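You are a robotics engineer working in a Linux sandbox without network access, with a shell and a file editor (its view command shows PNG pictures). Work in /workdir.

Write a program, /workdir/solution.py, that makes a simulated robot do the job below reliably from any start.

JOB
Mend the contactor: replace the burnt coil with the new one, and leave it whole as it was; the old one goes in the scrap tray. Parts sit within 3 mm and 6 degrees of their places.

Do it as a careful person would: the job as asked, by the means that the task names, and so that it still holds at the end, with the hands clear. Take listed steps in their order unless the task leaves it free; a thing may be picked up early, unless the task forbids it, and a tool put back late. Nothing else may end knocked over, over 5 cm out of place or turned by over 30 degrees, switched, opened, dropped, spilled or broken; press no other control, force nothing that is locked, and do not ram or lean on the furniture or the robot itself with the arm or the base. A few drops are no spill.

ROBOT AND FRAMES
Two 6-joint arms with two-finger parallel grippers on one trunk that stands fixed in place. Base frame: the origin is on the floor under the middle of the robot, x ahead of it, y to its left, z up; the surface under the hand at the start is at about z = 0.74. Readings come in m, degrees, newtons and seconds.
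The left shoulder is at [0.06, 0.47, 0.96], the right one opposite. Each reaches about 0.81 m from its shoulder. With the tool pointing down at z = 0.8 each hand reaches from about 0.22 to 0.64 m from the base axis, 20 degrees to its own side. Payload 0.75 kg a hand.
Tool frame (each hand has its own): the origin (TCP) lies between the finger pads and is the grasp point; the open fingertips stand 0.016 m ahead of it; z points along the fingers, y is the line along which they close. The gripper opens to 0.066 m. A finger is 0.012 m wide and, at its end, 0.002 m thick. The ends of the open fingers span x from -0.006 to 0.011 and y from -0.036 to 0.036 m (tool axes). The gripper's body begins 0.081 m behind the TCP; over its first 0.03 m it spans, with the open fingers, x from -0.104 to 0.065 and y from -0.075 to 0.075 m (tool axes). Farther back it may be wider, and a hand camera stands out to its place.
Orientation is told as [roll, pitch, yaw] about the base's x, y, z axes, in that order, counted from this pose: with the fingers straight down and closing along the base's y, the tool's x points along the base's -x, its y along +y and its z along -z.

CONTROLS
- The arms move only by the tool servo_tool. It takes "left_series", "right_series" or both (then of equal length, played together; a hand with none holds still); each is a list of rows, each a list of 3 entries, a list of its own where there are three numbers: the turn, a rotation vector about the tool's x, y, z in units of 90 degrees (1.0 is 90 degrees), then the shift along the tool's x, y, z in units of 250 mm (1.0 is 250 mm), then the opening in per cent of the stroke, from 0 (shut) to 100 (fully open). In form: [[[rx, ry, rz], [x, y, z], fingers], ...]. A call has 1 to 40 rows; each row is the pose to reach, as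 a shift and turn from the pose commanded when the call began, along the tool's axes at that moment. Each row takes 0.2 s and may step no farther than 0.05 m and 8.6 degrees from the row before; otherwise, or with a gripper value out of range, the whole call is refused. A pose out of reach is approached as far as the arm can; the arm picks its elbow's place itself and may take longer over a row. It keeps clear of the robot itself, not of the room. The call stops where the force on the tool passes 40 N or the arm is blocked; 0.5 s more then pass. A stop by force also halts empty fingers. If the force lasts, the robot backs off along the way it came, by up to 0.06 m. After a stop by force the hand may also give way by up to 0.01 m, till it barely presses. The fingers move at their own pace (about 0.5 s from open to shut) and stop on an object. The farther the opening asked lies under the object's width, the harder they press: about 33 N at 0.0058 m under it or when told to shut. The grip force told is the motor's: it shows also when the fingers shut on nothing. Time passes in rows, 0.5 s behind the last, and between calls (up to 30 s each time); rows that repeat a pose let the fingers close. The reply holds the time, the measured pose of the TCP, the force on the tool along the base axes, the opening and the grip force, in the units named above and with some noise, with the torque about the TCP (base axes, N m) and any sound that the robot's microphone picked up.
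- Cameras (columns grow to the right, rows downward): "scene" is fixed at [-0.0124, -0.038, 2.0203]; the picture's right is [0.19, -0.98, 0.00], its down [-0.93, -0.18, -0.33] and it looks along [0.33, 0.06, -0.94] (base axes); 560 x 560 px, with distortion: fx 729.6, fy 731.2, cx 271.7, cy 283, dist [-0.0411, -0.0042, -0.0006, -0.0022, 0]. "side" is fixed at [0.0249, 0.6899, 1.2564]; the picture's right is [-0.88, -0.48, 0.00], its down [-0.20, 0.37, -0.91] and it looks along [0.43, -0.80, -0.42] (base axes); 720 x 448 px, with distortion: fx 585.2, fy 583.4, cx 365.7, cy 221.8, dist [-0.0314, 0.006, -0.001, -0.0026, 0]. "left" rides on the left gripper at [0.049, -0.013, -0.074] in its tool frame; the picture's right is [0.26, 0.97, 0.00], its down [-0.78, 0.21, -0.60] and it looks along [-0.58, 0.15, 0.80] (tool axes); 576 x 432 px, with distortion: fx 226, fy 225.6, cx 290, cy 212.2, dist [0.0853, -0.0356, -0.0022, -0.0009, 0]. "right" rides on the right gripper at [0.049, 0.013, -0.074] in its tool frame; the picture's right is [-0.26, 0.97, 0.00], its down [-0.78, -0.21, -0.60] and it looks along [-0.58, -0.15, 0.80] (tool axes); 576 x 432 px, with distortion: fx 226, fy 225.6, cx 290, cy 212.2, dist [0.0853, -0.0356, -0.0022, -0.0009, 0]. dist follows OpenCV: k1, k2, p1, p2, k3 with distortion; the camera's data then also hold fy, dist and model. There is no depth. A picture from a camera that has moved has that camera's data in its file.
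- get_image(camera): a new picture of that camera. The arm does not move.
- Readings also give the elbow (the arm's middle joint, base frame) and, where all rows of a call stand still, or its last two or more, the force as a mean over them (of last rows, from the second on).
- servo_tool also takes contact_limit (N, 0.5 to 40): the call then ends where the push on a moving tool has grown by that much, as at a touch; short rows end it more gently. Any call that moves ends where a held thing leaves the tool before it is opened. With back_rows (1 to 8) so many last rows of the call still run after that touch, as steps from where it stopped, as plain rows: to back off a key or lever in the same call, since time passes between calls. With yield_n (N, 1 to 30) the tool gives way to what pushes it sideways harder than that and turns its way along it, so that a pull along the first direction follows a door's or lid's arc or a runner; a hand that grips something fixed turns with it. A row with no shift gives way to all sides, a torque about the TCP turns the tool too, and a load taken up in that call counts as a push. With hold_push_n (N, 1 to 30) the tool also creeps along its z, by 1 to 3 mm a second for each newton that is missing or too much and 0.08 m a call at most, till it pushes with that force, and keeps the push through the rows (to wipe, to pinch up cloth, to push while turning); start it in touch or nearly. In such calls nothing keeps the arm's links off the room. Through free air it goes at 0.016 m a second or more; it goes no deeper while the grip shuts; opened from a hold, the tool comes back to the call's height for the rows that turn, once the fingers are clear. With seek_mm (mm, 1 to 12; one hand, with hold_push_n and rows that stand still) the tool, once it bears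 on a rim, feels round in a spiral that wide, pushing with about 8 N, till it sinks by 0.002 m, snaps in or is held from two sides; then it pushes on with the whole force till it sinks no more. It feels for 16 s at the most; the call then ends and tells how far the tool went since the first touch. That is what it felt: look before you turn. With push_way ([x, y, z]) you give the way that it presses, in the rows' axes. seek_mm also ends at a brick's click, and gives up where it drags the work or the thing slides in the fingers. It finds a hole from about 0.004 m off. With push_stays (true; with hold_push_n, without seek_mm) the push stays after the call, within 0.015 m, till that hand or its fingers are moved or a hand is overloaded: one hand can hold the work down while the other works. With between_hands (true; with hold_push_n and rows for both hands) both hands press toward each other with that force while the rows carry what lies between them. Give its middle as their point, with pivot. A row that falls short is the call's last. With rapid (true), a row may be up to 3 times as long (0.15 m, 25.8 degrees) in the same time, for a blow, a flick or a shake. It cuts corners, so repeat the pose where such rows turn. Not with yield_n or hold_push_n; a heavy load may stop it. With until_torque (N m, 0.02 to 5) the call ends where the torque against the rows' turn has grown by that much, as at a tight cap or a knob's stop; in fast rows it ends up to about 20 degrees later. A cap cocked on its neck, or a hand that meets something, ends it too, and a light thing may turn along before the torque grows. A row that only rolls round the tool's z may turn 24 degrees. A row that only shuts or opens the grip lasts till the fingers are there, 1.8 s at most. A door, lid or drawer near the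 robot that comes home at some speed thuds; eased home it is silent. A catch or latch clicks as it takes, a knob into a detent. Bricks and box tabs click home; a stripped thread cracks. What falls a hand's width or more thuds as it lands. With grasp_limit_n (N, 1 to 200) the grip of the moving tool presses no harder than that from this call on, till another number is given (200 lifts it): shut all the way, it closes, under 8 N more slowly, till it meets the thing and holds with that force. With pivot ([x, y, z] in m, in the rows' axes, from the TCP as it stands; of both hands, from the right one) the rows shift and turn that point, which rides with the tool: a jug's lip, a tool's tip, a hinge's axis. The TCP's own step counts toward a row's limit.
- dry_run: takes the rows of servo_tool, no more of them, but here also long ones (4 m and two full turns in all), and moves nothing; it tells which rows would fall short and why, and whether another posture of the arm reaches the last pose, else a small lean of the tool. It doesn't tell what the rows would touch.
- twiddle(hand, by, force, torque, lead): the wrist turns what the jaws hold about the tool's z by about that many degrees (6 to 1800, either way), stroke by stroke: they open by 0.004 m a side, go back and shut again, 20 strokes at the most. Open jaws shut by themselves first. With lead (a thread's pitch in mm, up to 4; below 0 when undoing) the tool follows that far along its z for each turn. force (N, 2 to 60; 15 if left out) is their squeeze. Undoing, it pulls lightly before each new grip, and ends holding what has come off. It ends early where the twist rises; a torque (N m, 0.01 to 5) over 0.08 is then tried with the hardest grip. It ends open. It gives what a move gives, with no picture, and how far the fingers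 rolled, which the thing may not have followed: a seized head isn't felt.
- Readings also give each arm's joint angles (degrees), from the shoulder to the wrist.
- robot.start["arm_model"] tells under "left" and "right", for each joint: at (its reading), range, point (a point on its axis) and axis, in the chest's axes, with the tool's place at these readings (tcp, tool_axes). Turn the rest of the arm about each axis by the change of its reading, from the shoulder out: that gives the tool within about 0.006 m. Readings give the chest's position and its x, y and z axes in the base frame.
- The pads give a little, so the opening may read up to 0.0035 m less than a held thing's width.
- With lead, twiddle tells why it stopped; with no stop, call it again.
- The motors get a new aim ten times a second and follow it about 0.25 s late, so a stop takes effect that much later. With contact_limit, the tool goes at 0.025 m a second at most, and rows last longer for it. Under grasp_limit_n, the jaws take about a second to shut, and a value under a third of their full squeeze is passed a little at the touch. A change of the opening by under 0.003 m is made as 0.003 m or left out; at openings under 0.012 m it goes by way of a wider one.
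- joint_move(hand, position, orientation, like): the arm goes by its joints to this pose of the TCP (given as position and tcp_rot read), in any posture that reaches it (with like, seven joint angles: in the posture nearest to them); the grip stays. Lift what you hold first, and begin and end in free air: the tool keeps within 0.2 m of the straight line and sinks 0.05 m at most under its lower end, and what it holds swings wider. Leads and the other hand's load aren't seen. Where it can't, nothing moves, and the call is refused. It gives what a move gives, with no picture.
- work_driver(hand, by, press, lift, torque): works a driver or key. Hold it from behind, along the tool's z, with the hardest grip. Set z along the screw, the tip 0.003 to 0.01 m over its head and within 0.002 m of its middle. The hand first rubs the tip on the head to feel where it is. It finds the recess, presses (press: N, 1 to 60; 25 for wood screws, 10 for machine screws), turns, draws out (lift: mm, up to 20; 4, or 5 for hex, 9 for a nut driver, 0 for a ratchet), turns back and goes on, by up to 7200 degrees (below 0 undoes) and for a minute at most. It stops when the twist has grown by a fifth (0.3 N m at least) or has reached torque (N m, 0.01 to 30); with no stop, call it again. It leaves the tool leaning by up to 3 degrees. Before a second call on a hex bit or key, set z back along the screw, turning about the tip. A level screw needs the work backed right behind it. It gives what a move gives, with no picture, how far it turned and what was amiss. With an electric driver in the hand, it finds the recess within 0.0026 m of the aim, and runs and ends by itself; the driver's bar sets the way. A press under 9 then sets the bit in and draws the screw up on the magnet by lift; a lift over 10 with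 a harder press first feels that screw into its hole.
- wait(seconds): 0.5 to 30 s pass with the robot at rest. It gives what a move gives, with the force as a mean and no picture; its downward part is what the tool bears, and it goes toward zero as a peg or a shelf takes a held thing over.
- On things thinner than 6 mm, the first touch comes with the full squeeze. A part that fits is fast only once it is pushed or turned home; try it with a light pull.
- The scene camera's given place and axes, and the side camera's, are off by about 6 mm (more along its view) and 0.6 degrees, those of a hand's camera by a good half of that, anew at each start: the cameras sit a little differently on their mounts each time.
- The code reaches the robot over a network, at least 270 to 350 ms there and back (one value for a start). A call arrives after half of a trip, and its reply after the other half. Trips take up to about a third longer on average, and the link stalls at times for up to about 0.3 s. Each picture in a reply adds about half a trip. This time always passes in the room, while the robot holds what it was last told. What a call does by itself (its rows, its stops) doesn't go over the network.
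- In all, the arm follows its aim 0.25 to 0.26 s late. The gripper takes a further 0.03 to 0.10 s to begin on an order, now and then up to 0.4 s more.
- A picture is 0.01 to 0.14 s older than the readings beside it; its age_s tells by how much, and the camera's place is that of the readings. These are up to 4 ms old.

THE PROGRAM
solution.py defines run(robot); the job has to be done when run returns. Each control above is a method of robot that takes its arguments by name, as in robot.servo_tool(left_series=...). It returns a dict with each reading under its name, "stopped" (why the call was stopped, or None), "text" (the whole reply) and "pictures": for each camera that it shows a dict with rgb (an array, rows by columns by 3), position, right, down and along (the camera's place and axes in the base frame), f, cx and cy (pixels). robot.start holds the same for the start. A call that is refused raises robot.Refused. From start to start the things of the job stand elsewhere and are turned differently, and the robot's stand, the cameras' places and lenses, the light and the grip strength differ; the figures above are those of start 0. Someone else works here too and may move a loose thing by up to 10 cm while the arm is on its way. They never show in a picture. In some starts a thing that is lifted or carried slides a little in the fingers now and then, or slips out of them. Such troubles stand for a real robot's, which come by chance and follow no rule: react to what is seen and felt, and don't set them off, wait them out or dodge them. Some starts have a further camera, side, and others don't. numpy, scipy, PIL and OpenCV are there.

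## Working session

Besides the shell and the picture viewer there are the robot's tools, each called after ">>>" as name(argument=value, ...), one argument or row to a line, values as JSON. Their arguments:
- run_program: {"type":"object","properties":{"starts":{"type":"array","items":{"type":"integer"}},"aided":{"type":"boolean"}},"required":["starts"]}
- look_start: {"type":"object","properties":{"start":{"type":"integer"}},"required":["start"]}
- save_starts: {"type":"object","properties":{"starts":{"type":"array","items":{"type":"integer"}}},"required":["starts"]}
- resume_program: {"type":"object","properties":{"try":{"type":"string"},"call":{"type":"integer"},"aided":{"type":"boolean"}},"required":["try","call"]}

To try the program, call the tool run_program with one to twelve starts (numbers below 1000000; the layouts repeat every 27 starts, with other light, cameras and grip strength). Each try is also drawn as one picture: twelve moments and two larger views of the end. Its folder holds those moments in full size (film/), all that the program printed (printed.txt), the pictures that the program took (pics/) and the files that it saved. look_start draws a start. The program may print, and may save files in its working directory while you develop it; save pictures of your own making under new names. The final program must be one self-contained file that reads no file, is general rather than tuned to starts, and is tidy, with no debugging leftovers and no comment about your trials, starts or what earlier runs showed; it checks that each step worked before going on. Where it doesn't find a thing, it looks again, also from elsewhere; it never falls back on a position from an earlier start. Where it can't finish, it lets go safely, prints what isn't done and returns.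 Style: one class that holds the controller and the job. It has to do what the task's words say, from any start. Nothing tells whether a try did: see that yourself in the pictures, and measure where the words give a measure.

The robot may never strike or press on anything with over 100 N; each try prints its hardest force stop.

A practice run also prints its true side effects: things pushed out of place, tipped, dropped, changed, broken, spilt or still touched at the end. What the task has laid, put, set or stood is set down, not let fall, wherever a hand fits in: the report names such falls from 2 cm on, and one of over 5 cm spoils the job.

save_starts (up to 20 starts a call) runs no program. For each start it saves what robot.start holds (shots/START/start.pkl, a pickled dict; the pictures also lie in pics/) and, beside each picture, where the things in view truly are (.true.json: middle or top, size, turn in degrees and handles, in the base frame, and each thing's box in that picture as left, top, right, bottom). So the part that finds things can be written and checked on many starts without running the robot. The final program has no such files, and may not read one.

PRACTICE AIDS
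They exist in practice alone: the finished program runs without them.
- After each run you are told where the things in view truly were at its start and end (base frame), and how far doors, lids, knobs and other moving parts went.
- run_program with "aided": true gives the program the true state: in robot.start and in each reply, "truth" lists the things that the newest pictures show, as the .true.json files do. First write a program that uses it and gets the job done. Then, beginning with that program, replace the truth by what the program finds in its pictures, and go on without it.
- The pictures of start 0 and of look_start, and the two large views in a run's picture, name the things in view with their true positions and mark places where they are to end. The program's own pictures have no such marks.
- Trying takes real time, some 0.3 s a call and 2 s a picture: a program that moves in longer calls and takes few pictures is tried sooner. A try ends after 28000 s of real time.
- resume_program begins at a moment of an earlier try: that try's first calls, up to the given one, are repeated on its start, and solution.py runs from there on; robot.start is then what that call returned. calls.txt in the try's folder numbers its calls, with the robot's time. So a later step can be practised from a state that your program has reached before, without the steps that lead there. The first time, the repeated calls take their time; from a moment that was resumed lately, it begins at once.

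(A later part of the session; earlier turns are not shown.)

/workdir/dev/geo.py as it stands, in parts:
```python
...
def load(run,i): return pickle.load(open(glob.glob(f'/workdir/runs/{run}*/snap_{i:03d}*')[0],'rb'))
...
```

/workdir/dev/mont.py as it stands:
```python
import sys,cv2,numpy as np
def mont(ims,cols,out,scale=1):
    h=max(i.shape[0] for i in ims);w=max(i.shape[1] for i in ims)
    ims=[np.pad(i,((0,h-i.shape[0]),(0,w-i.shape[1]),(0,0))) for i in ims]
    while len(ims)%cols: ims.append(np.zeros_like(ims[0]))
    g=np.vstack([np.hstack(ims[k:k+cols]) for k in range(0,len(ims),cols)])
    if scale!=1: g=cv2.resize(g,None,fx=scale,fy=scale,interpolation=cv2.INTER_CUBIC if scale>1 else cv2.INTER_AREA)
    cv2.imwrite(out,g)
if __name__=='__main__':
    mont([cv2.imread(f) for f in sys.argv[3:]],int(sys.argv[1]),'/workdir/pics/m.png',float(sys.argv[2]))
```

View /workdir/pics/m.png

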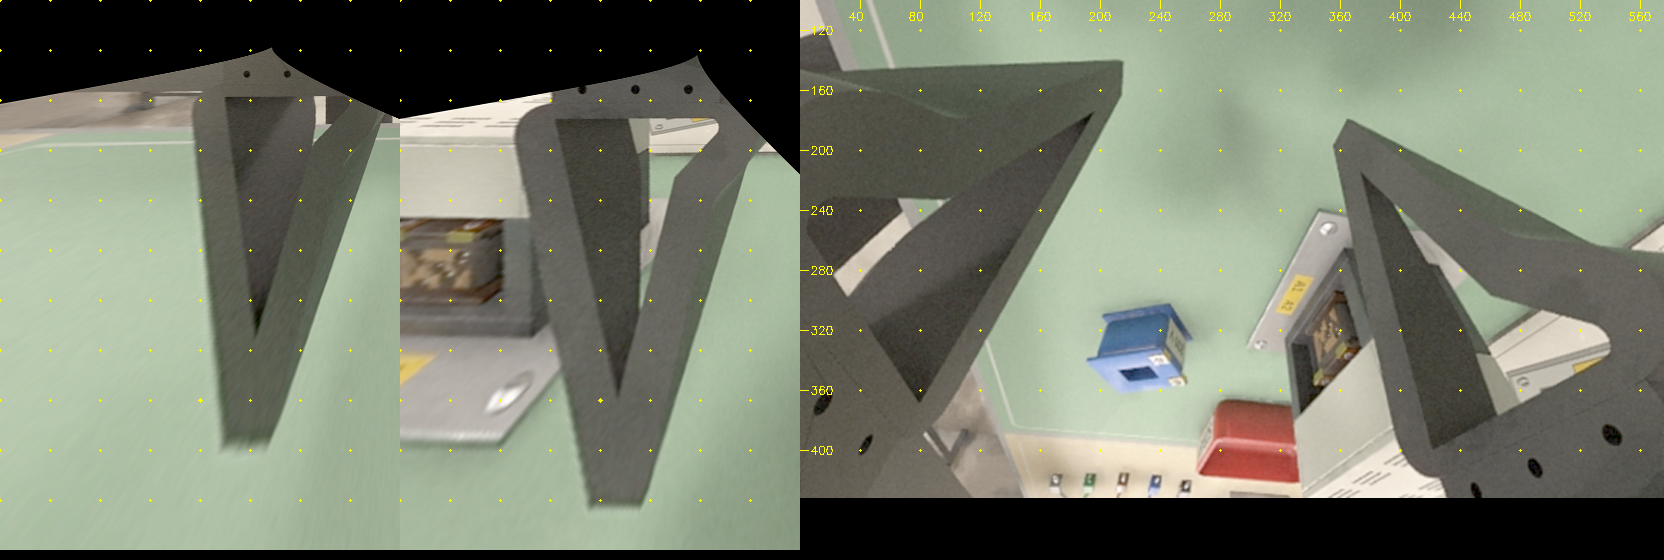

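```bash
cd /workdir; ls; ls dev runs; cat dev/base.py dev/fit0.py dev/ctl0.py
```

```text
dev
pics
runs
shots
solution.py
start0
dev:
base.pkl
base.py
bundle.py
ctl0.py
fit0.py
geo.py
mont.py
poses006.pkl
snaps.py
t1.py
t2.py
t3.py
t4.py
t5.py
t6.py
t7.py
t8.py
t9.py

runs:
003_start4
004_start4
005_start4
006_start4
007_start4
import numpy as np, pickle, cv2, time
from scipy.spatial.transform import Rotation as Rot
R0=np.diag([-1.,1,-1])
def rpy(r,p,y): return Rot.from_euler('xyz',[r,p,y],degrees=True).as_matrix()@R0
class X:
    def __init__(s,robot):
        s.r=robot; s.last=robot.start; s.n=0; s.log=[]
        s.cmd={h:s.pose(h) for h in('left','right')}
        s.grip={h:100. for h in s.cmd}
    def pose(s,h):
        return np.array(s.last[h+'_position']),rpy(*s.last[h+'_tcp_rot'])
    def rows(s,h,p,R,g=None,step=.03,ang=7.,hold=0):
        p0,Ra=s.cmd[h]
        d=Ra.T@(np.array(p)-p0); w=Rot.from_matrix(Ra.T@R).as_rotvec(degrees=True)
        n=int(max(1,np.ceil(np.linalg.norm(d)/step),np.ceil(np.linalg.norm(w)/ang)))
        g=s.grip[h] if g is None else g
        rows=[[list(w*k/n/90),list(d*k/n/.25),g] for k in range(1,n+1)]
        return rows+[rows[-1]]*hold
    def move(s,h,p,R=None,g=None,step=.03,ang=7.,hold=0,**kw):
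        R=s.cmd[h][1] if R is None else R
        rows=s.rows(h,p,R,g,step,ang,hold)
        t=time.time()
        s.last=s.r.servo_tool(**{h+'_series':rows},**kw)
        s.cmd[h]=(np.array(p,float),R)
        if g is not None: s.grip[h]=g
        s.show(h,'move')
        return s.last
    def show(s,h,tag):
        L=s.last;p,R=s.pose(h)
        print(tag,h,'t',L['time'],'cmd',np.round(s.cmd[h][0],4),'err',np.round((p-s.cmd[h][0])*1000,1),'rerr',np.round(Rot.from_matrix(R@s.cmd[h][1].T).as_rotvec(degrees=True),1),'F',L[h+'_wrist_force'],'w',L[h+'_grip_width'],L[h+'_gripper_force'],'q',L[h+'_joint angles'],L['stopped'],list(L.get('pictures',{})))
    def snap(s,cam,tag=''):
        o=s.r.get_image(camera=cam)
        d=dict(pic=o['pictures'][cam],read={k:v for k,v in s.last.items() if k not in('pictures','arm_model')},own={k:v for k,v in o.items() if k!='pictures'},tag=tag,cam=cam)
        pickle.dump(d,open(f'snap_{s.n:03d}_{cam}_{tag}.pkl','wb')); s.n+=1
        return o
def T(R=np.eye(3),p=(0,0,0)):
    M=np.eye(4);M[:3,:3]=R;M[:3,3]=p;return M
class Kin:
    def __init__(s,start,h):
        m=start['arm_model'][h];u=[0,1,3,4,5,6];s.u=u
        c=np.array(start['chest position'])
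        s.at=np.radians(m['at'])[u];s.ax=np.array(m['axis'])[u];s.ax/=np.linalg.norm(s.ax,axis=1)[:,None]
        s.pt=np.array(m['point'])[u]+c
        a,_,b=np.linalg.svd(np.array(m['tool_axes']).T)
        s.M=T(a@b,np.array(m['tcp'])+c)
    def fk(s,q,jac=False):
        M=np.eye(4);A=[];P=[]
        for a,p,d in zip(s.ax,s.pt,q-s.at):
            A.append(M[:3,:3]@a);P.append(M[:3,:3]@p+M[:3,3])
            R=Rot.from_rotvec(a*d).as_matrix();M=M@T(R,p-R@p)
        M=M@s.M
        if not jac: return M
        A=np.array(A);return M,np.vstack([np.cross(A,M[:3,3]-np.array(P)).T,A.T])
    def ik(s,G,q):
        q=np.array(q,float)
        for i in range(60):
            M,J=s.fk(q,True)
            e=np.r_[G[:3,3]-M[:3,3],Rot.from_matrix(G[:3,:3]@M[:3,:3].T).as_rotvec()]
            if np.abs(e).max()<1e-7:break
            d=np.linalg.solve(J.T@J+1e-6*np.eye(6),J.T@e);q+=d*min(1,.3/np.abs(d).max())
        return q
def inv(M): return T(M[:3,:3].T,-M[:3,:3].T@M[:3,3])
def ap(M,P): return np.asarray(P,float)@M[:3,:3].T+M[:3,3]
def ex(v): return T(Rot.from_rotvec(v[:3]).as_matrix(),v[3:6])
def lg(M): return np.r_[Rot.from_matrix(M[:3,:3]).as_rotvec(),M[:3,3]]
def campose(p):
    R=np.array([p['right'],p['down'],p['along']],float).T
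    u,_,vt=np.linalg.svd(R); return T(u@vt,p['position'])
def proj(p,Pc):
    Pc=np.asarray(Pc,float);z=np.maximum(Pc[...,2],1e-4);x=Pc[...,0]/z;y=Pc[...,1]/z
    k1,k2,p1,p2,k3=p['dist'];r=np.minimum(x*x+y*y,3.0);s=1+r*(k1+r*(k2+r*k3))
    return np.stack([p['f']*(x*s+2*p1*x*y+p2*(r+2*x*x))+p['cx'],p['fy']*(y*s+p1*(r+2*y*y)+2*p2*x*y)+p['cy']],-1)
def samples(boxes,marks=(),ds=2.):
    B=np.array(boxes,float).reshape(-1,3,2);P=[];D=[]
    def inside(Q): return ((Q[:,None]>B[None,:,:,0])&(Q[:,None]<B[None,:,:,1])).all(2).any(1)
    for k,b in enumerate(list(B)+list(np.array(marks,float).reshape(-1,3,2))):
        for a in range(3):
            L=b[a,1]-b[a,0]
            if L<2: continue
            n=max(1,int(L/ds));u,v=[i for i in range(3) if i!=a]
            for cu in set(b[u]):
                for cv in set(b[v]):
                    Q=np.zeros((n,3));Q[:,a]=b[a,0]+(np.arange(n)+.5)*L/n;Q[:,u]=cu;Q[:,v]=cv
                    if k<len(B):
                        cnt=sum(inside(Q+.05*(i*np.eye(3)[u]+j*np.eye(3)[v])).astype(int) for i in(-1,1) for j in(-1,1))
                        Q=Q[cnt%2==1]
                    P.append(Q);D.append(np.tile(np.eye(3)[a],(len(Q),1)))
    return dict(P=np.vstack(P)/1000,D=np.vstack(D),B=B/1000)
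def hidden(P,eye,B):
    d=P-eye;d=np.where(np.abs(d)<1e-9,1e-9,d)
    t0=(B[None,:,:,0]+5e-5-eye)/d[:,None];t1=(B[None,:,:,1]-5e-5-eye)/d[:,None]
    a=np.minimum(t0,t1).max(2);b=np.maximum(t0,t1).min(2)
    return ((a<b)&(a<1)&(b>0)).any(1)
def grads(rgb):
    g=cv2.GaussianBlur(np.sqrt(rgb.astype(np.float32)+8),(0,0),.7)
    return cv2.Sobel(g,-1,1,0,scale=1/8),cv2.Sobel(g,-1,0,1,scale=1/8)
def vis(p,C,m):
    P=m['P'];ok=~hidden(P,C[:3,3],m['B']);Pc=ap(inv(C),P);uv=proj(p,Pc);h,w=p['rgb'].shape[:2]
    ok&=(Pc[:,2]>.01)&(uv>3).all(1)&(uv[:,0]<w-4)&(uv[:,1]<h-4)
    t=proj(p,ap(inv(C),P+m['D']*1e-4))-uv;t/=np.linalg.norm(t,axis=1)[:,None]+1e-12
    return P[ok],uv[ok],np.c_[-t[ok,1],t[ok,0]]
def resp(G,uv,n):
    x=uv[...,0].astype(np.float32);y=uv[...,1].astype(np.float32)
    return np.linalg.norm(cv2.remap(G[0],x,y,cv2.INTER_LINEAR)*n[:,None,:1]+cv2.remap(G[1],x,y,cv2.INTER_LINEAR)*n[:,None,1:],axis=-1)
def fit(p,C0,m,search=24,radii=(6,4,3,2,2,1.5,1.5),G=None):
    G=G or grads(p['rgb']);best=None
    cands=[]
    if search:
      for yaw in (-3,0,3):
       for dz in (-.006,0,.006):
        C=T(Rot.from_euler('z',yaw,degrees=True).as_matrix(),(0,0,dz))@C0
        P,uv,n=vis(p,C,m);k=slice(None,None,3);P,uv,n=P[k],uv[k],n[k]
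        s=np.arange(-search,search+.1,1.5);S=np.stack(np.meshgrid(s,s),-1).reshape(-1,2)
        sc=np.minimum(resp(G,uv[:,None]+S[None],n),.6).mean(0)
        cands.append((sc.max(),C,P,uv+S[sc.argmax()]))
      cands.sort(key=lambda c:-c[0])
    else: cands=[(0,C0,None,None)]
    for _,C,P,uv in cands[:4]:
        if P is not None:
            for i in range(3):
                u0=proj(p,ap(inv(C),P));J=np.stack([(proj(p,ap(inv(C@ex(e*1e-5)),P))-u0).ravel()/1e-5 for e in np.eye(6)],1)
                C=C@ex(np.linalg.solve(J.T@J+np.diag([1e4]*3+[1e6]*3),J.T@(uv-u0).ravel()))
        for r in radii:
            P,uv,n=vis(p,C,m);s=np.arange(-r-1,r+1.01,.25)
            g=resp(G,uv[:,None]+s[None,:,None]*n[:,None],n)
            pk=(g[:,1:-1]>=g[:,:-2])&(g[:,1:-1]>g[:,2:])
            sc=np.minimum(g[:,1:-1],1)**.5*pk*np.exp(-.5*(s[1:-1]/r*1.5)**2)
            j=sc.argmax(1)+1;d=s[j];w0=np.clip((g[np.arange(len(j)),j]-.08)/.3,0,1)*(sc.max(1)>0)
            J=np.stack([((proj(p,ap(inv(C@ex(e*1e-5)),P))-uv)*n).sum(1)/1e-5 for e in np.eye(6)],1)
            v=np.zeros(6);L=np.diag([1/.04**2]*3+[1/.008**2]*3)*4;e0=lg(inv(C0)@C)
            for it in range(6):
                w=w0/(1+((d-J@v)/(r/4))**2)
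                v=np.linalg.solve((J.T*w)@J+L,(J.T*w)@d-L@e0)
            C=C@ex(v)
        q=(w0*(np.abs(d-J@v)<.8)).mean()
        if best is None or q>best[0]: best=(q,C)
    return best[1],best[0]
PLATE=[[-50,50,-70,70,0,4]];LABEL=[[-43.5,-32.5,-20,20,4,4]]
SLOTS=[[x-.75,x+.75,y-9,y+9,85,85] for x in(-20,-16,-12,12,16,20) for y in(-28,0,28)]
WHOLE=samples(PLATE+[[-28,28,-50,50,55,85],[-28,28,-50,-42,4,55],[-28,28,42,50,4,55],[-28,28,-50,50,4,12]],LABEL+SLOTS)
OPEN=samples(PLATE+[[-28,28,-50,-42,4,55],[-28,28,42,50,4,55],[-28,28,-50,50,4,12]],LABEL)
def draw(p,C,m,s=2,gamma=1,col=(0,255,255),im=None):
    if im is None:
        im=cv2.resize(((p['rgb'][...,::-1]/255.)**gamma*255).astype(np.uint8),None,fx=s,fy=s,interpolation=cv2.INTER_CUBIC)
    for u in vis(p,C,m)[1]: cv2.circle(im,tuple(np.round(((u+.5)*s-.5)*16).astype(int)),12,col,-1,cv2.LINE_AA,4)
    return im
class Y(X):
    def __init__(s,robot):
        X.__init__(s,robot);s.K={h:Kin(robot.start,h) for h in s.cmd}
        s.band={h:np.radians([[-.14,-.45,-.85,-.4,-.1,-.25],[.17,2.0,.25,.1,.6,.3]]) for h in s.cmd}
        s.E=np.eye(4)
    def show(s,h,t): pass
    def qs(s,h): return np.radians(s.last[h+'_joint angles'])[s.K[h].u]
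    def rd(s,h):
        p,R=s.pose(h);return T(R,p)
    def go(s,h,G,n=1,tol=.0007,quiet=False,**kw):
        K=s.K[h];G=np.linalg.inv(s.E)@G if h=='left' else G
        for i in range(n):
            qr=K.ik(s.rd(h),s.qs(h));qc=K.ik(T(s.cmd[h][1],s.cmd[h][0]),qr);qt=K.ik(G,qr);d=qt-qr
            lo,hi=s.band[h];dz=np.radians([.04,.06,.1,.1,.1,.3])
            off=np.where(d>dz,lo,np.where(d<-dz,hi,qt-qc))
            M=K.fk(qt-off);s.move(h,M[:3,3],M[:3,:3],**kw)
            q2=K.ik(s.rd(h),s.qs(h));df=q2-(qt-off);mv=q2-qr
            for j in range(6):
                if d[j]>dz[j] and (mv[j]>.002 or df[j]<lo[j]): lo[j]+=.6*(df[j]-lo[j])
                if d[j]<-dz[j] and (mv[j]<-.002 or df[j]>hi[j]): hi[j]+=.6*(df[j]-hi[j])
            e=s.rd(h)[:3,3]-G[:3,3]
            if not quiet: print('  go',s.last['time'],np.round(G[:3,3],3),'err',np.round(e*1000,1),'dq',np.round(np.degrees(q2-qt),2),'diff',np.round(np.degrees(df),2),s.last['stopped'])
            if np.abs(e).max()<tol: break
    def fing(s,h,g,**kw):
        s.move(h,*s.cmd[h],g=g,hold=2,**kw);print('fing',g,s.last[h+'_grip_width'],s.last[h+'_gripper_force'],s.last['stopped'])
    def fix(s,W,m,tag,search=24):
        o=s.snap('left',tag);p=o['pictures']['left'];Cr=campose(p)
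        C,q=fit(p,inv(W)@s.E@Cr,m,search);s.E=W@C@inv(Cr);t=s.rd('left')
        print('fix',tag,round(q,2),np.round(np.degrees(lg(s.E)[:3]),1),np.round((s.E@t-t)[:3,3]*1000,1),'tcp',np.round((inv(W)@s.E@t)[:3,3]*1000,1))
        return o
```

```bash
cd /workdir; cat dev/geo.py dev/bundle.py dev/snaps.py; sed -n '/^def run/,$p' solution.py; cat shots/0/pics/000_scene.true.json 2>/dev/null | head -80; ls shots/0 shots/0/pics
```

```text
import numpy as np, cv2, pickle, glob, json
from scipy.spatial.transform import Rotation as Rot
from scipy.optimize import least_squares
R0=np.diag([-1.,1,-1])
def rpy(r,p,y): return Rot.from_euler('xyz',[r,p,y],degrees=True).as_matrix()@R0
def T(R=np.eye(3),p=(0,0,0)):
    M=np.eye(4);M[:3,:3]=R;M[:3,3]=p;return M
def inv(M): return T(M[:3,:3].T,-M[:3,:3].T@M[:3,3])
def ap(M,P): return np.asarray(P,float)@M[:3,:3].T+M[:3,3]
def Rz(a): return Rot.from_euler('z',a,degrees=True).as_matrix()
def ex(v): return T(Rot.from_rotvec(v[:3]).as_matrix(),v[3:6])
def lg(M): return np.r_[Rot.from_matrix(M[:3,:3]).as_rotvec(),M[:3,3]]
def campose(p):
    R=np.array([p['right'],p['down'],p['along']],float).T
    u,_,vt=np.linalg.svd(R); return T(u@vt,p['position'])
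def proj(p,Pc):
    Pc=np.asarray(Pc,float);z=np.maximum(Pc[...,2],1e-4);x=Pc[...,0]/z;y=Pc[...,1]/z
    k1,k2,p1,p2,k3=p['dist'];r=np.minimum(x*x+y*y,3.0);s=1+r*(k1+r*(k2+r*k3))
    return np.stack([p['f']*(x*s+2*p1*x*y+p2*(r+2*x*x))+p['cx'],p['fy']*(y*s+p1*(r+2*y*y)+2*p2*x*y)+p['cy']],-1)
def Kmat(p): return np.array([[p['f'],0,p['cx']],[0,p['fy'],p['cy']],[0,0,1.]])
def rays(p,uv):
    uv=np.asarray(uv,float).reshape(-1,1,2)
    n=cv2.undistortPointsIter(uv,Kmat(p),np.array(p['dist'],float),None,None,(3,40,1e-7)).reshape(-1,2)
    return np.c_[n,np.ones(len(n))]
def onplane(p,C,uv,z):
    d=rays(p,uv)@C[:3,:3].T; return C[:3,3]+d*((z-C[2,3])/d[:,2])[:,None]
def load(run,i): return pickle.load(open(glob.glob(f'/workdir/runs/{run}*/snap_{i:03d}*')[0],'rb'))
def tcp(d,h='left'): return T(rpy(*d['read'][h+'_tcp_rot']),d['read'][h+'_position'])
def zoom(rgb,x0,y0,x1,y1,s,gamma=1,grid=20):
    im=rgb[y0:y1,x0:x1,::-1].astype(float)/255
    im=cv2.resize((im**gamma*255).astype(np.uint8),None,fx=s,fy=s,interpolation=cv2.INTER_CUBIC)
    if grid:
        for x in range((x0//grid+1)*grid,x1,grid):
            X=int((x-x0+.5)*s); cv2.line(im,(X,0),(X,8),(0,255,255),1); cv2.putText(im,str(x),(X-12,20),0,.38,(0,255,255),1)
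            for y in range((y0//grid+1)*grid,y1,grid): cv2.circle(im,(X,int((y-y0+.5)*s)),1,(0,255,255),-1)
        for y in range((y0//grid+1)*grid,y1,grid):
            Y=int((y-y0+.5)*s); cv2.line(im,(0,Y),(8,Y),(0,255,255),1); cv2.putText(im,str(y),(10,Y+4),0,.38,(0,255,255),1)
    return im
def ortho(p,C,z,x0,x1,y0,y1,res=.00025):
    """top view: rows = -x, cols = -y"""
    xs=np.arange(x1,x0,-res);ys=np.arange(y1,y0,-res)
    Y,X=np.meshgrid(ys,xs);P=np.stack([X,Y,np.full_like(X,z)],-1)
    uv=proj(p,ap(inv(C),P)).astype(np.float32)
    return cv2.remap(p['rgb'][...,::-1].copy(),uv[...,0],uv[...,1],cv2.INTER_CUBIC)
from geo import *
exec(open('/workdir/dev/fit0.py').read())
from mont import mont
np.set_printoptions(suppress=True,precision=2,linewidth=170)
def psamples(fn,par,ds=1.5):
    """samples plus derivative of the points by the parameters"""
    boxes,marks=fn(par);m=samples(boxes,marks,ds)
    allb=lambda q:np.array(sum(map(list,fn(q)),[]),float).reshape(-1,3,2)
    A=allb(par);P=m['P']*1000;dP=np.zeros((len(P),3,len(par)))
    # owner box of each sample
    on=np.isclose(P[:,None,:,None],A[None],atol=1e-6);ins=((P[:,None]>=A[None,:,:,0]-1e-6)&(P[:,None]<=A[None,:,:,1]+1e-6)).all(2)
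    for k,key in enumerate(par):
        q=dict(par);q[key]+=1;dA=allb(q)-A
        for a in range(3):
            w=on[:,:,a,:]&ins[:,:,None]&(m['D'][:,a]==0)[:,None,None]
            own=on.any(3).sum(2)>=2
            w2=w&own[:,:,None];w=np.where(w2.any((1,2))[:,None,None],w2,w)
            dP[:,a,k]=(w*dA[None,:,a,:]).sum((1,2))/np.maximum(w.sum((1,2)),1)
    m['dP']=dP/1000;return m
def fingermask(p,width):
    return None
def bundle(views,fn,par,radii=(3,3,2,2,1.5,1.5,1.5),sig=None,occl=None):
    """views: list of dict(p,C,stage)"""
    par=dict(par);keys=list(par);p0=np.array(list(par.values()),float)
    for v in views: v['G']=grads(v['p']['rgb']);v.setdefault('C0',v['C'].copy())
    for r in radii:
        ms={st:psamples(lambda q:fn(q,st),par) for st in set(v['stage'] for v in views)};rows=[]
        for v in views:
            p,C,m=v['p'],v['C'],ms[v['stage']]
            P=m['P'];ok=~hidden(P,C[:3,3],m['B']);Pc=ap(inv(C),P);uv=proj(p,Pc);h,w=p['rgb'].shape[:2]
            ok&=(Pc[:,2]>.01)&(uv>3).all(1)&(uv[:,0]<w-4)&(uv[:,1]<h-4)
            t=proj(p,ap(inv(C),P+m['D']*1e-4))-uv;t/=np.linalg.norm(t,axis=1)[:,None]+1e-12
            P,uv,n,dP=P[ok],uv[ok],np.c_[-t[ok,1],t[ok,0]],m['dP'][ok]
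            s=np.arange(-r-1,r+1.01,.125);g=resp(v['G'],uv[:,None]+s[None,:,None]*n[:,None],n)
            pk=(g[:,1:-1]>=g[:,:-2])&(g[:,1:-1]>g[:,2:])
            sc=np.minimum(g[:,1:-1],1)**.5*pk*np.exp(-.5*(s[1:-1]/r*1.5)**2)
            j=sc.argmax(1)+1;d=s[j];w0=np.clip((g[np.arange(len(j)),j]-.08)/.3,0,1)*(sc.max(1)>0)
            J=np.stack([((proj(p,ap(inv(C@ex(e*1e-5)),P))-uv)*n).sum(1)/1e-5 for e in np.eye(6)],1)
            Jx=np.stack([((proj(p,ap(inv(C),P+e*1e-5))-uv)*n).sum(1)/1e-5 for e in np.eye(3)],1)
            rows.append([J,np.einsum('na,nak->nk',Jx,dP),d,w0,np.zeros(6)])
        x=np.zeros(len(keys));cur=np.array(list(par.values()),float);lam=np.array([(sig or {}).get(k,1.)**-2 for k in keys])*2
        for it in range(6):
            H=np.diag(lam);b=-lam*(cur-p0);keep=[]
            for v,R in zip(views,rows):
                J,K,d,w0,u=R;w=w0/(1+((d-J@u-K@x)/(r/4))**2)
                L=np.diag([1/.02**2]*3+[1/.004**2]*3);e0=lg(inv(v['C0'])@v['C'])
                A=np.linalg.inv((J.T*w)@J+L);B=(J.T*w)@K;c=(J.T*w)@d-L@e0
                H+=(K.T*w)@K-B.T@A@B;b+=(K.T*w)@d-B.T@A@c;keep.append((A,B,c))
            x=np.linalg.solve(H,b)
            for R,(A,B,c) in zip(rows,keep): R[4]=A@(c-B@x)
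        for v,R in zip(views,rows):
            v['C']=v['C']@ex(R[4]);v['q']=(R[3]*(np.abs(R[2]-R[0]@R[4]-R[1]@x)<.8)).mean()
        par=dict(zip(keys,cur+x))
    sd=np.sqrt(np.diag(np.linalg.inv(H)))
    print(' '.join(f'{k}={v:.2f}({s:.2f})' for (k,v),s in zip(par.items(),sd)))
    print('q',np.array([v['q'] for v in views]))
    return par,{st:psamples(lambda q:fn(q,st),par) for st in set(v['stage'] for v in views)}
def sym(x,y,z0,z1): return [[-x,x,-y,y,z0,z1]]
def two(x,y0,y1,z0,z1): return [[-x,x,y0,y1,z0,z1],[-x,x,-y1,-y0,z0,z1]]
def twox(x0,x1,y,z0,z1): return [[x0,x1,-y,y,z0,z1],[-x1,-x0,-y,y,z0,z1]]
def four(x0,x1,y0,y1,z0,z1): return [[a,b,c,d,z0,z1] for a,b in((x0,x1),(-x1,-x0)) for c,d in((y0,y1),(-y1,-y0))]
def fingerfree(p): return p
import sys
sys.path.insert(0,'/workdir/dev')
from geo import *
from mont import mont
run=sys.argv[1];cols=int(sys.argv[2]);s=float(sys.argv[3]);g=float(sys.argv[4]);box=eval(sys.argv[5]);ims=[]
for i in eval(sys.argv[6]):
    d=load(run,i);im=zoom(d['pic']['rgb'],*box,s,g,0);cv2.putText(im,f"{i} {d['tag']}",(5,20),0,.6,(0,255,255),2);ims.append(im)
mont(ims,cols,'/workdir/pics/m.png')
def run(robot):
    x=Y(robot);np.set_printoptions(suppress=True,linewidth=200,precision=2)
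    L='left';K=x.K[L]
    Tr={t['name']:t for t in robot.start['truth'] if 'centre' in t}
    c=np.array(Tr['arc cover']['centre']);c[2]=.74;W=T(p=c)
    def at(dx,dy,z,yaw=-90,r=0,pi=0): return T(rpy(r,pi,yaw),c+[dx,dy,z])
    def go(*a,**k): x.go(L,*a,quiet=True,**k)
    def rep(tag):
        qr=K.ik(x.rd(L),x.qs(L));qc=K.ik(T(x.cmd[L][1],x.cmd[L][0]),qr);l=x.last
        print(tag,l['time'],'cmd',(x.cmd[L][0]-c)*1000,'rd',(x.rd(L)[:3,3]-c)*1000,'dq',np.degrees(qr-qc),l['left_wrist_force'],l['left_moment'],(l['stopped'] or '')[:150])
    x.go('right',T(rpy(0,0,0),[0.30,-0.12,.80]),quiet=True)
    for g in (100,75,50,25,0):
        x.fing('right',g);x.snap('right',f'g{g}')
    x.go('right',T(rpy(0,0,0),[0.30,-0.30,1.0]),quiet=True)
    go(at(-.01,.01,.17));x.fix(W,WHOLE,'hover')
    go(at(-.1,.12,.17));go(at(-.1,.12,.05))
    for g in (100,75,50,25,0):
        x.fing(L,g);x.snap(L,f'g{g}')
    go(at(.0,.11,.05));go(at(.0,.11,.026));rep('a')
    for k in range(12):
        x.move(L,x.cmd[L][0]-[0,0,.002]);rep('dn')
        if k in(0,7,11): x.snap(L,'touch')
        if x.last['stopped']: x.cmd[L]=x.pose(L);break
    for k in range(10):
        x.move(L,x.cmd[L][0]+[0,0,.004]);rep('up')
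    for lim in(3,8):
        go(at(.0,.11,.06));go(at(.0,.11,.035));rep('a')
        x.move(L,x.cmd[L][0]-[0,0,.03],step=.003,contact_limit=lim);rep('lim')
        print(x.last['stopped']);x.cmd[L]=x.pose(L)
        x.move(L,*x.cmd[L]);rep('zero')
    go(at(.0,.11,.06))
{"time_s": 0.0, "things": [{"name": "new coil", "centre": [0.405, -0.106, 0.755], "size": [0.046, 0.048, 0.03], "yaw": -133.0, "tilt": 0, "foot_top_z": [0.74, 0.77], "box": [344, 304, 380, 329]}, {"name": "arc cover", "centre": [0.45, 0.095, 0.809], "size": [0.1, 0.056, 0.033], "yaw": -90.0, "tilt": 0, "foot_top_z": [0.792, 0.825], "box": [227, 234, 288, 280]}, {"name": "burnt coil", "centre": [0.45, 0.095, 0.767], "size": [0.046, 0.048, 0.03], "yaw": -90.0, "tilt": 0, "foot_top_z": [0.752, 0.782], "box": [244, 273, 269, 282]}, {"name": "scrap tray", "top": [0.329, 0.059, 0.744], "size": [0.1, 0.1], "yaw": 97.0}, {"name": "scrap tray", "centre": [0.329, 0.059, 0.755], "size": [0.11, 0.11, 0.03], "yaw": 97.0, "tilt": 0, "foot_top_z": [0.74, 0.77], "box": [232, 300, 298, 366]}, {"name": "brown plug", "centre": [0.335, -0.321, 0.746], "size": [0.013, 0.013, 0.048], "yaw": -90.0, "tilt": 90, "foot_top_z": [0.74, 0.753], "box": [462, 366, 482, 376]}, {"name": "blue plug", "centre": [0.375, -0.321, 0.746], "size": [0.013, 0.013, 0.048], "yaw": -90.0, "tilt": 90, "foot_top_z": [0.74, 0.753]}, {"name": "green plug", "centre": [0.295, -0.333, 0.746], "size": [0.013, 0.013, 0.048], "yaw": -90.0, "tilt": 90, "foot_top_z": [0.74, 0.753], "box": [466, 388, 500, 400]}, {"name": "black plug", "centre": [0.415, -0.333, 0.746], "size": [0.013, 0.013, 0.048], "yaw": -90.0, "tilt": 90, "foot_top_z": [0.74, 0.753], "box": [484, 324, 506, 335]}, {"name": "grey plug", "centre": [0.255, -0.345, 0.746], "size": [0.013, 0.013, 0.048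], "yaw": -90.0, "tilt": 90, "foot_top_z": [0.74, 0.753], "box": [471, 412, 505, 423]}, {"name": "leaflet", "centre": [0.699, 0.05, 0.873], "size": [0.42, 0.193, 0.265], "yaw": -98.0, "tilt": 0, "foot_top_z": [0.74, 1.005], "box": [190, 18, 444, 221]}]}shots/0:
pics
start.pkl

shots/0/pics:
000_left.json
000_left.png
000_left.true.json
000_right.json
000_right.png
000_right.true.json
000_scene.json
000_scene.png
000_scene.true.json
000_side.json
000_side.png
000_side.true.json
```

View /workdir/start0/pics/000_scene.png

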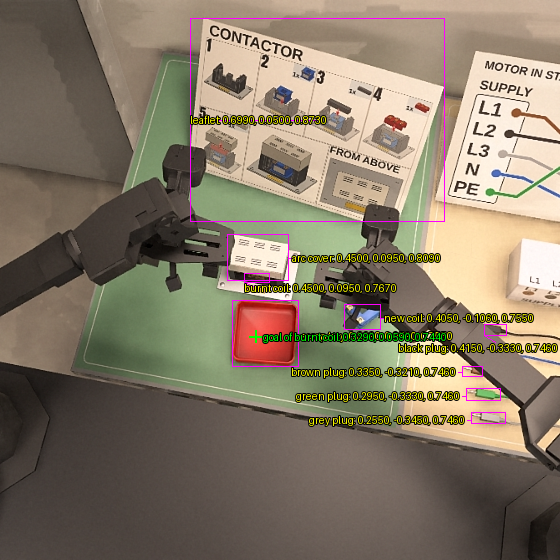

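```bash
cd /workdir; cat dev/mont.py; python3 - <<'E'
import sys,json,pickle,numpy as np
sys.path.insert(0,'dev')
for s in range(27):
    th={}
    import glob
    for f in glob.glob(f'shots/{s}/pics/*.true.json'):
        for t in json.load(open(f))['things']:
            if 'centre' in t: th[t['name']]=t
    g=lambda n:(np.round(th[n]['centre'][:2],3).tolist(),th[n]['yaw']) if n in th else None
    print(s,'C',g('arc cover'),'coil',g('new coil'),'tray',g('scrap tray'),'leaf',g('leaflet'))
d=pickle.load(open('shots/0/start.pkl','rb'))
print(d.keys()); print(d['arm_model']); print(d['text'])
E
```

```text
import sys,cv2,numpy as np
def mont(ims,cols,out,scale=1):
    h=max(i.shape[0] for i in ims);w=max(i.shape[1] for i in ims)
    ims=[np.pad(i,((0,h-i.shape[0]),(0,w-i.shape[1]),(0,0))) for i in ims]
    while len(ims)%cols: ims.append(np.zeros_like(ims[0]))
    g=np.vstack([np.hstack(ims[k:k+cols]) for k in range(0,len(ims),cols)])
    if scale!=1: g=cv2.resize(g,None,fx=scale,fy=scale,interpolation=cv2.INTER_CUBIC if scale>1 else cv2.INTER_AREA)
    cv2.imwrite(out,g)
if __name__=='__main__':
    mont([cv2.imread(f) for f in sys.argv[3:]],int(sys.argv[1]),'/workdir/pics/m.png',float(sys.argv[2]))
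0 C ([0.45, 0.095], -90.0) coil ([0.405, -0.106], -133.0) tray ([0.329, 0.059], 97.0) leaf ([0.699, 0.05], -98.0)
1 C ([0.5, 0.195], -90.0) coil ([0.4, -0.048], 18.0) tray ([0.505, -0.02], -90.0) leaf None
2 C ([0.45, 0.095], -90.0) coil ([0.34, 0.041], -177.0) tray ([0.412, -0.08], -176.0) leaf ([0.636, 0.079], -82.0)
3 C ([0.35, -0.005], -90.0) coil ([0.299, -0.109], -146.0) tray ([0.355, -0.22], -90.0) leaf ([0.572, -0.047], -79.0)
4 C ([0.45, 0.095], -90.0) coil ([0.329, 0.031], 119.0) tray ([0.455, -0.12], -90.0) leaf ([0.654, 0.085], -92.0)
5 C ([0.45, 0.045], -90.0) coil ([0.353, 0.118], -172.0) tray ([0.455, -0.17], -90.0) leaf None
6 C ([0.35, 0.045], -90.0) coil ([0.476, 0.073], 66.0) tray ([0.355, -0.17], -90.0) leaf ([0.63, -0.017], -92.0)
7 C ([0.4, 0.145], -90.0) coil ([0.491, 0.188], 89.0) tray ([0.405, -0.07], -90.0) leaf ([0.676, 0.122], -103.0)
8 C ([0.4, 0.045], -90.0) coil ([0.314, -0.069], 100.0) tray ([0.405, -0.17], -90.0) leaf ([0.717, 0.089], -89.0)
9 C ([0.45, 0.095], -90.0) coil ([0.291, -0.033], -134.0) tray ([0.319, -0.144], -1.0) leaf ([0.643, 0.019], -90.0)
10 C ([0.5, 0.145], -90.0) coil ([0.329, 0.025], 70.0) tray ([0.487, 0.009], -84.0) leaf None
11 C ([0.5, 0.095], -90.0) coil ([0.322, -0.048], 125.0) tray ([0.493, -0.067], -106.0) leaf ([0.775, 0.054], -89.0)
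12 C ([0.45, 0.195], -90.0) coil ([0.332, -0.021], 150.0) tray ([0.325, 0.156], 11.0) leaf ([0.632, 0.168], -85.0)
13 C ([0.55, 0.195], -90.0) coil ([0.414, 0.008], 75.0) tray ([0.542, 0.047], 68.0) leaf None
14 C ([0.45, 0.145], -90.0) coil ([0.324, -0.018], 28.0) tray ([0.455, -0.07], -90.0) leaf ([0.684, 0.131], -95.0)
15 C ([0.45, 0.045], -90.0) coil ([0.357, -0.118], 119.0) tray ([0.331, 0.011], 87.0) leaf None
16 C ([0.4, 0.045], -90.0) coil ([0.314, -0.221], 91.0) tray ([0.373, -0.114], -84.0) leaf ([0.672, 0.016], -89.0)
17 C ([0.45, 0.195], -90.0) coil ([0.333, 0.179], -134.0) tray ([0.343, -0.031], 131.0) leaf ([0.65, 0.141], -80.0)
18 C ([0.5, 0.145], -90.0) coil ([0.321, 0.001], -28.0) tray ([0.505, -0.07], -90.0) leaf ([0.737, 0.201], -87.0)
19 C ([0.35, 0.045], -90.0) coil ([0.475, 0.024], -57.0) tray ([0.357, -0.1], 73.0) leaf ([0.661, 0.042], -95.0)
20 C ([0.45, 0.045], -90.0) coil ([0.286, -0.177], 87.0) tray ([0.455, -0.17], -90.0) leaf ([0.714, 0.009], -98.0)
21 C ([0.45, 0.045], -90.0) coil ([0.34, -0.053], 102.0) tray ([0.455, -0.17], -90.0) leaf ([0.652, 0.026], -93.0)
22 C ([0.4, 0.045], -90.0) coil ([0.557, -0.105], -175.0) tray ([0.374, -0.089], -89.0) leaf None
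23 C ([0.45, 0.145], -90.0) coil ([0.315, 0.1], 16.0) tray ([0.455, -0.07], -90.0) leaf ([0.671, 0.192], -92.0)
24 C ([0.5, 0.095], -90.0) coil ([0.368, 0.007], -56.0) tray ([0.501, -0.059], -38.0) leaf None
25 C ([0.5, 0.145], -90.0) coil ([0.528, -0.039], 29.0) tray ([0.356, -0.087], -142.0) leaf ([0.708, 0.123], -99.0)
26 C ([0.45, 0.095], -90.0) coil ([0.316, -0.001], -69.0) tray ([0.455, -0.12], -90.0) leaf ([0.689, 0.028], -90.0)
dict_keys(['stopped', 'text', 'time', 'left_position', 'left_tcp_rot', 'left_wrist_force', 'left_moment', 'left_grip_width', 'left_gripper_force', 'left_joint angles', 'left_elbow', 'right_position', 'right_tcp_rot', 'right_wrist_force', 'right_moment', 'right_grip_width', 'right_gripper_force', 'right_joint angles', 'right_elbow', 'chest position', 'chest axes', 'pictures', 'arm_model'])
{'left': {'at': [50.04, 7.4, 0.0, 72.69, 0.03, 100.67, 49.97], 'range': [[-175.0, 175.0], [-104.0, 70.0], [0.0, 0.0], [2.0, 178.0], [-175.0, 175.0], [-105.0, 126.0], [-175.0, 175.0]], 'point': [[0.06, 0.47, -0.048], [0.06, 0.47, 0.0], [0.06, 0.47, 0.0], [0.1227, 0.3951, 0.2898], [0.2493, 0.2441, 0.3242], [0.3125, 0.1686, 0.3414], [0.3116, 0.1696, 0.2367]], 'axis': [[0.0, 0.0, -1.0], [0.7665, 0.6422, 0.0], [0.0, 0.0, 0.0], [0.7665, 0.6422, 0.0], [-0.6327, 0.7551, -0.172], [0.7666, 0.6422, -0.0005], [0.009, -0.0099, 0.9999]], 'slides': [False, False, False, False, False, False, False], 'tcp': [0.3108, 0.1706, 0.1417], 'tool_axes': [[-1.0, 0.0004, 0.0082], [0.0005, 1.0, 0.0099], [-0.0082, 0.0099, -0.9999]]}, 'right': {'at': [53.17, 23.19, 0.0, 74.1, 0.03, 83.42, 53.01], 'range': [[-175.0, 175.0], [-104.0, 70.0], [0.0, 0.0], [2.0, 178.0], [-175.0, 175.0], [-105.0, 126.0], [-175.0, 175.0]], 'point': [[0.06, -0.47, -0.0481], [0.06, -0.47, 0.0], [0.06, -0.47, 0.0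], [0.1636, -0.3316, 0.2523], [0.2825, -0.1728, 0.2269], [0.342, -0.0934, 0.2142], [0.3412, -0.0944, 0.1094]], 'axis': [[0.0, 0.0, 1.0], [-0.8005, 0.5994, 0.0], [0.0, 0.0, 0.0], [-0.8005, 0.5994, 0.0], [0.5945, 0.794, -0.127], [-0.8004, 0.5994, 0.0004], [-0.0078, -0.0097, -0.9999]], 'slides': [False, False, False, False, False, False, False], 'tcp': [0.3405, -0.0954, 0.0145], 'tool_axes': [[-1.0, -0.0019, 0.007], [-0.002, 1.0, -0.0097], [-0.007, -0.0097, -0.9999]]}}
time: 0.0
left_position: [0.3109, 0.1707, 1.1018]
left_tcp_rot: [0.6, 0.5, 0.0]
left_wrist_force: [-0.2, 0.0, 0.6]
left_moment: [-0.01, -0.05, -0.01]
left_grip_width: 0.066
left_gripper_force: 0.1
left_joint angles: [50.0, 7.4, 0.0, 72.7, 0.0, 100.7, 50.0]
left_elbow: [0.1229, 0.3949, 1.2498]
right_position: [0.3405, -0.0954, 0.9746]
right_tcp_rot: [-0.6, 0.4, 0.1]
right_wrist_force: [-0.4, -1.1, -0.9]
right_moment: [0.03, -0.02, -0.01]
right_grip_width: 0.066
right_gripper_force: 0.2
right_joint angles: [53.2, 23.2, 0.0, 74.1, 0.0, 83.4, 53.0]
right_elbow: [0.1641, -0.3318, 1.2121]
chest position: [0.0, 0.0001, 0.9601]
chest axes: [[1.0, 0.0, 0.0], [0.0, 1.0, 0.0], [0.0, 0.0, 1.0]]
```

```bash
cd /workdir; python3 - <<'E'
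import sys,cv2,numpy as np
sys.path.insert(0,'dev')
from mont import mont
ims=[]
for s in range(27):
    im=cv2.imread(f'shots/{s}/pics/000_scene.png'); im=cv2.resize(im,(336,336),interpolation=cv2.INTER_AREA); cv2.putText(im,str(s),(5,20),0,.7,(0,255,255),2); ims.append(im)
mont(ims,6,'pics/m.png')
E
```

```text
(no output)
```

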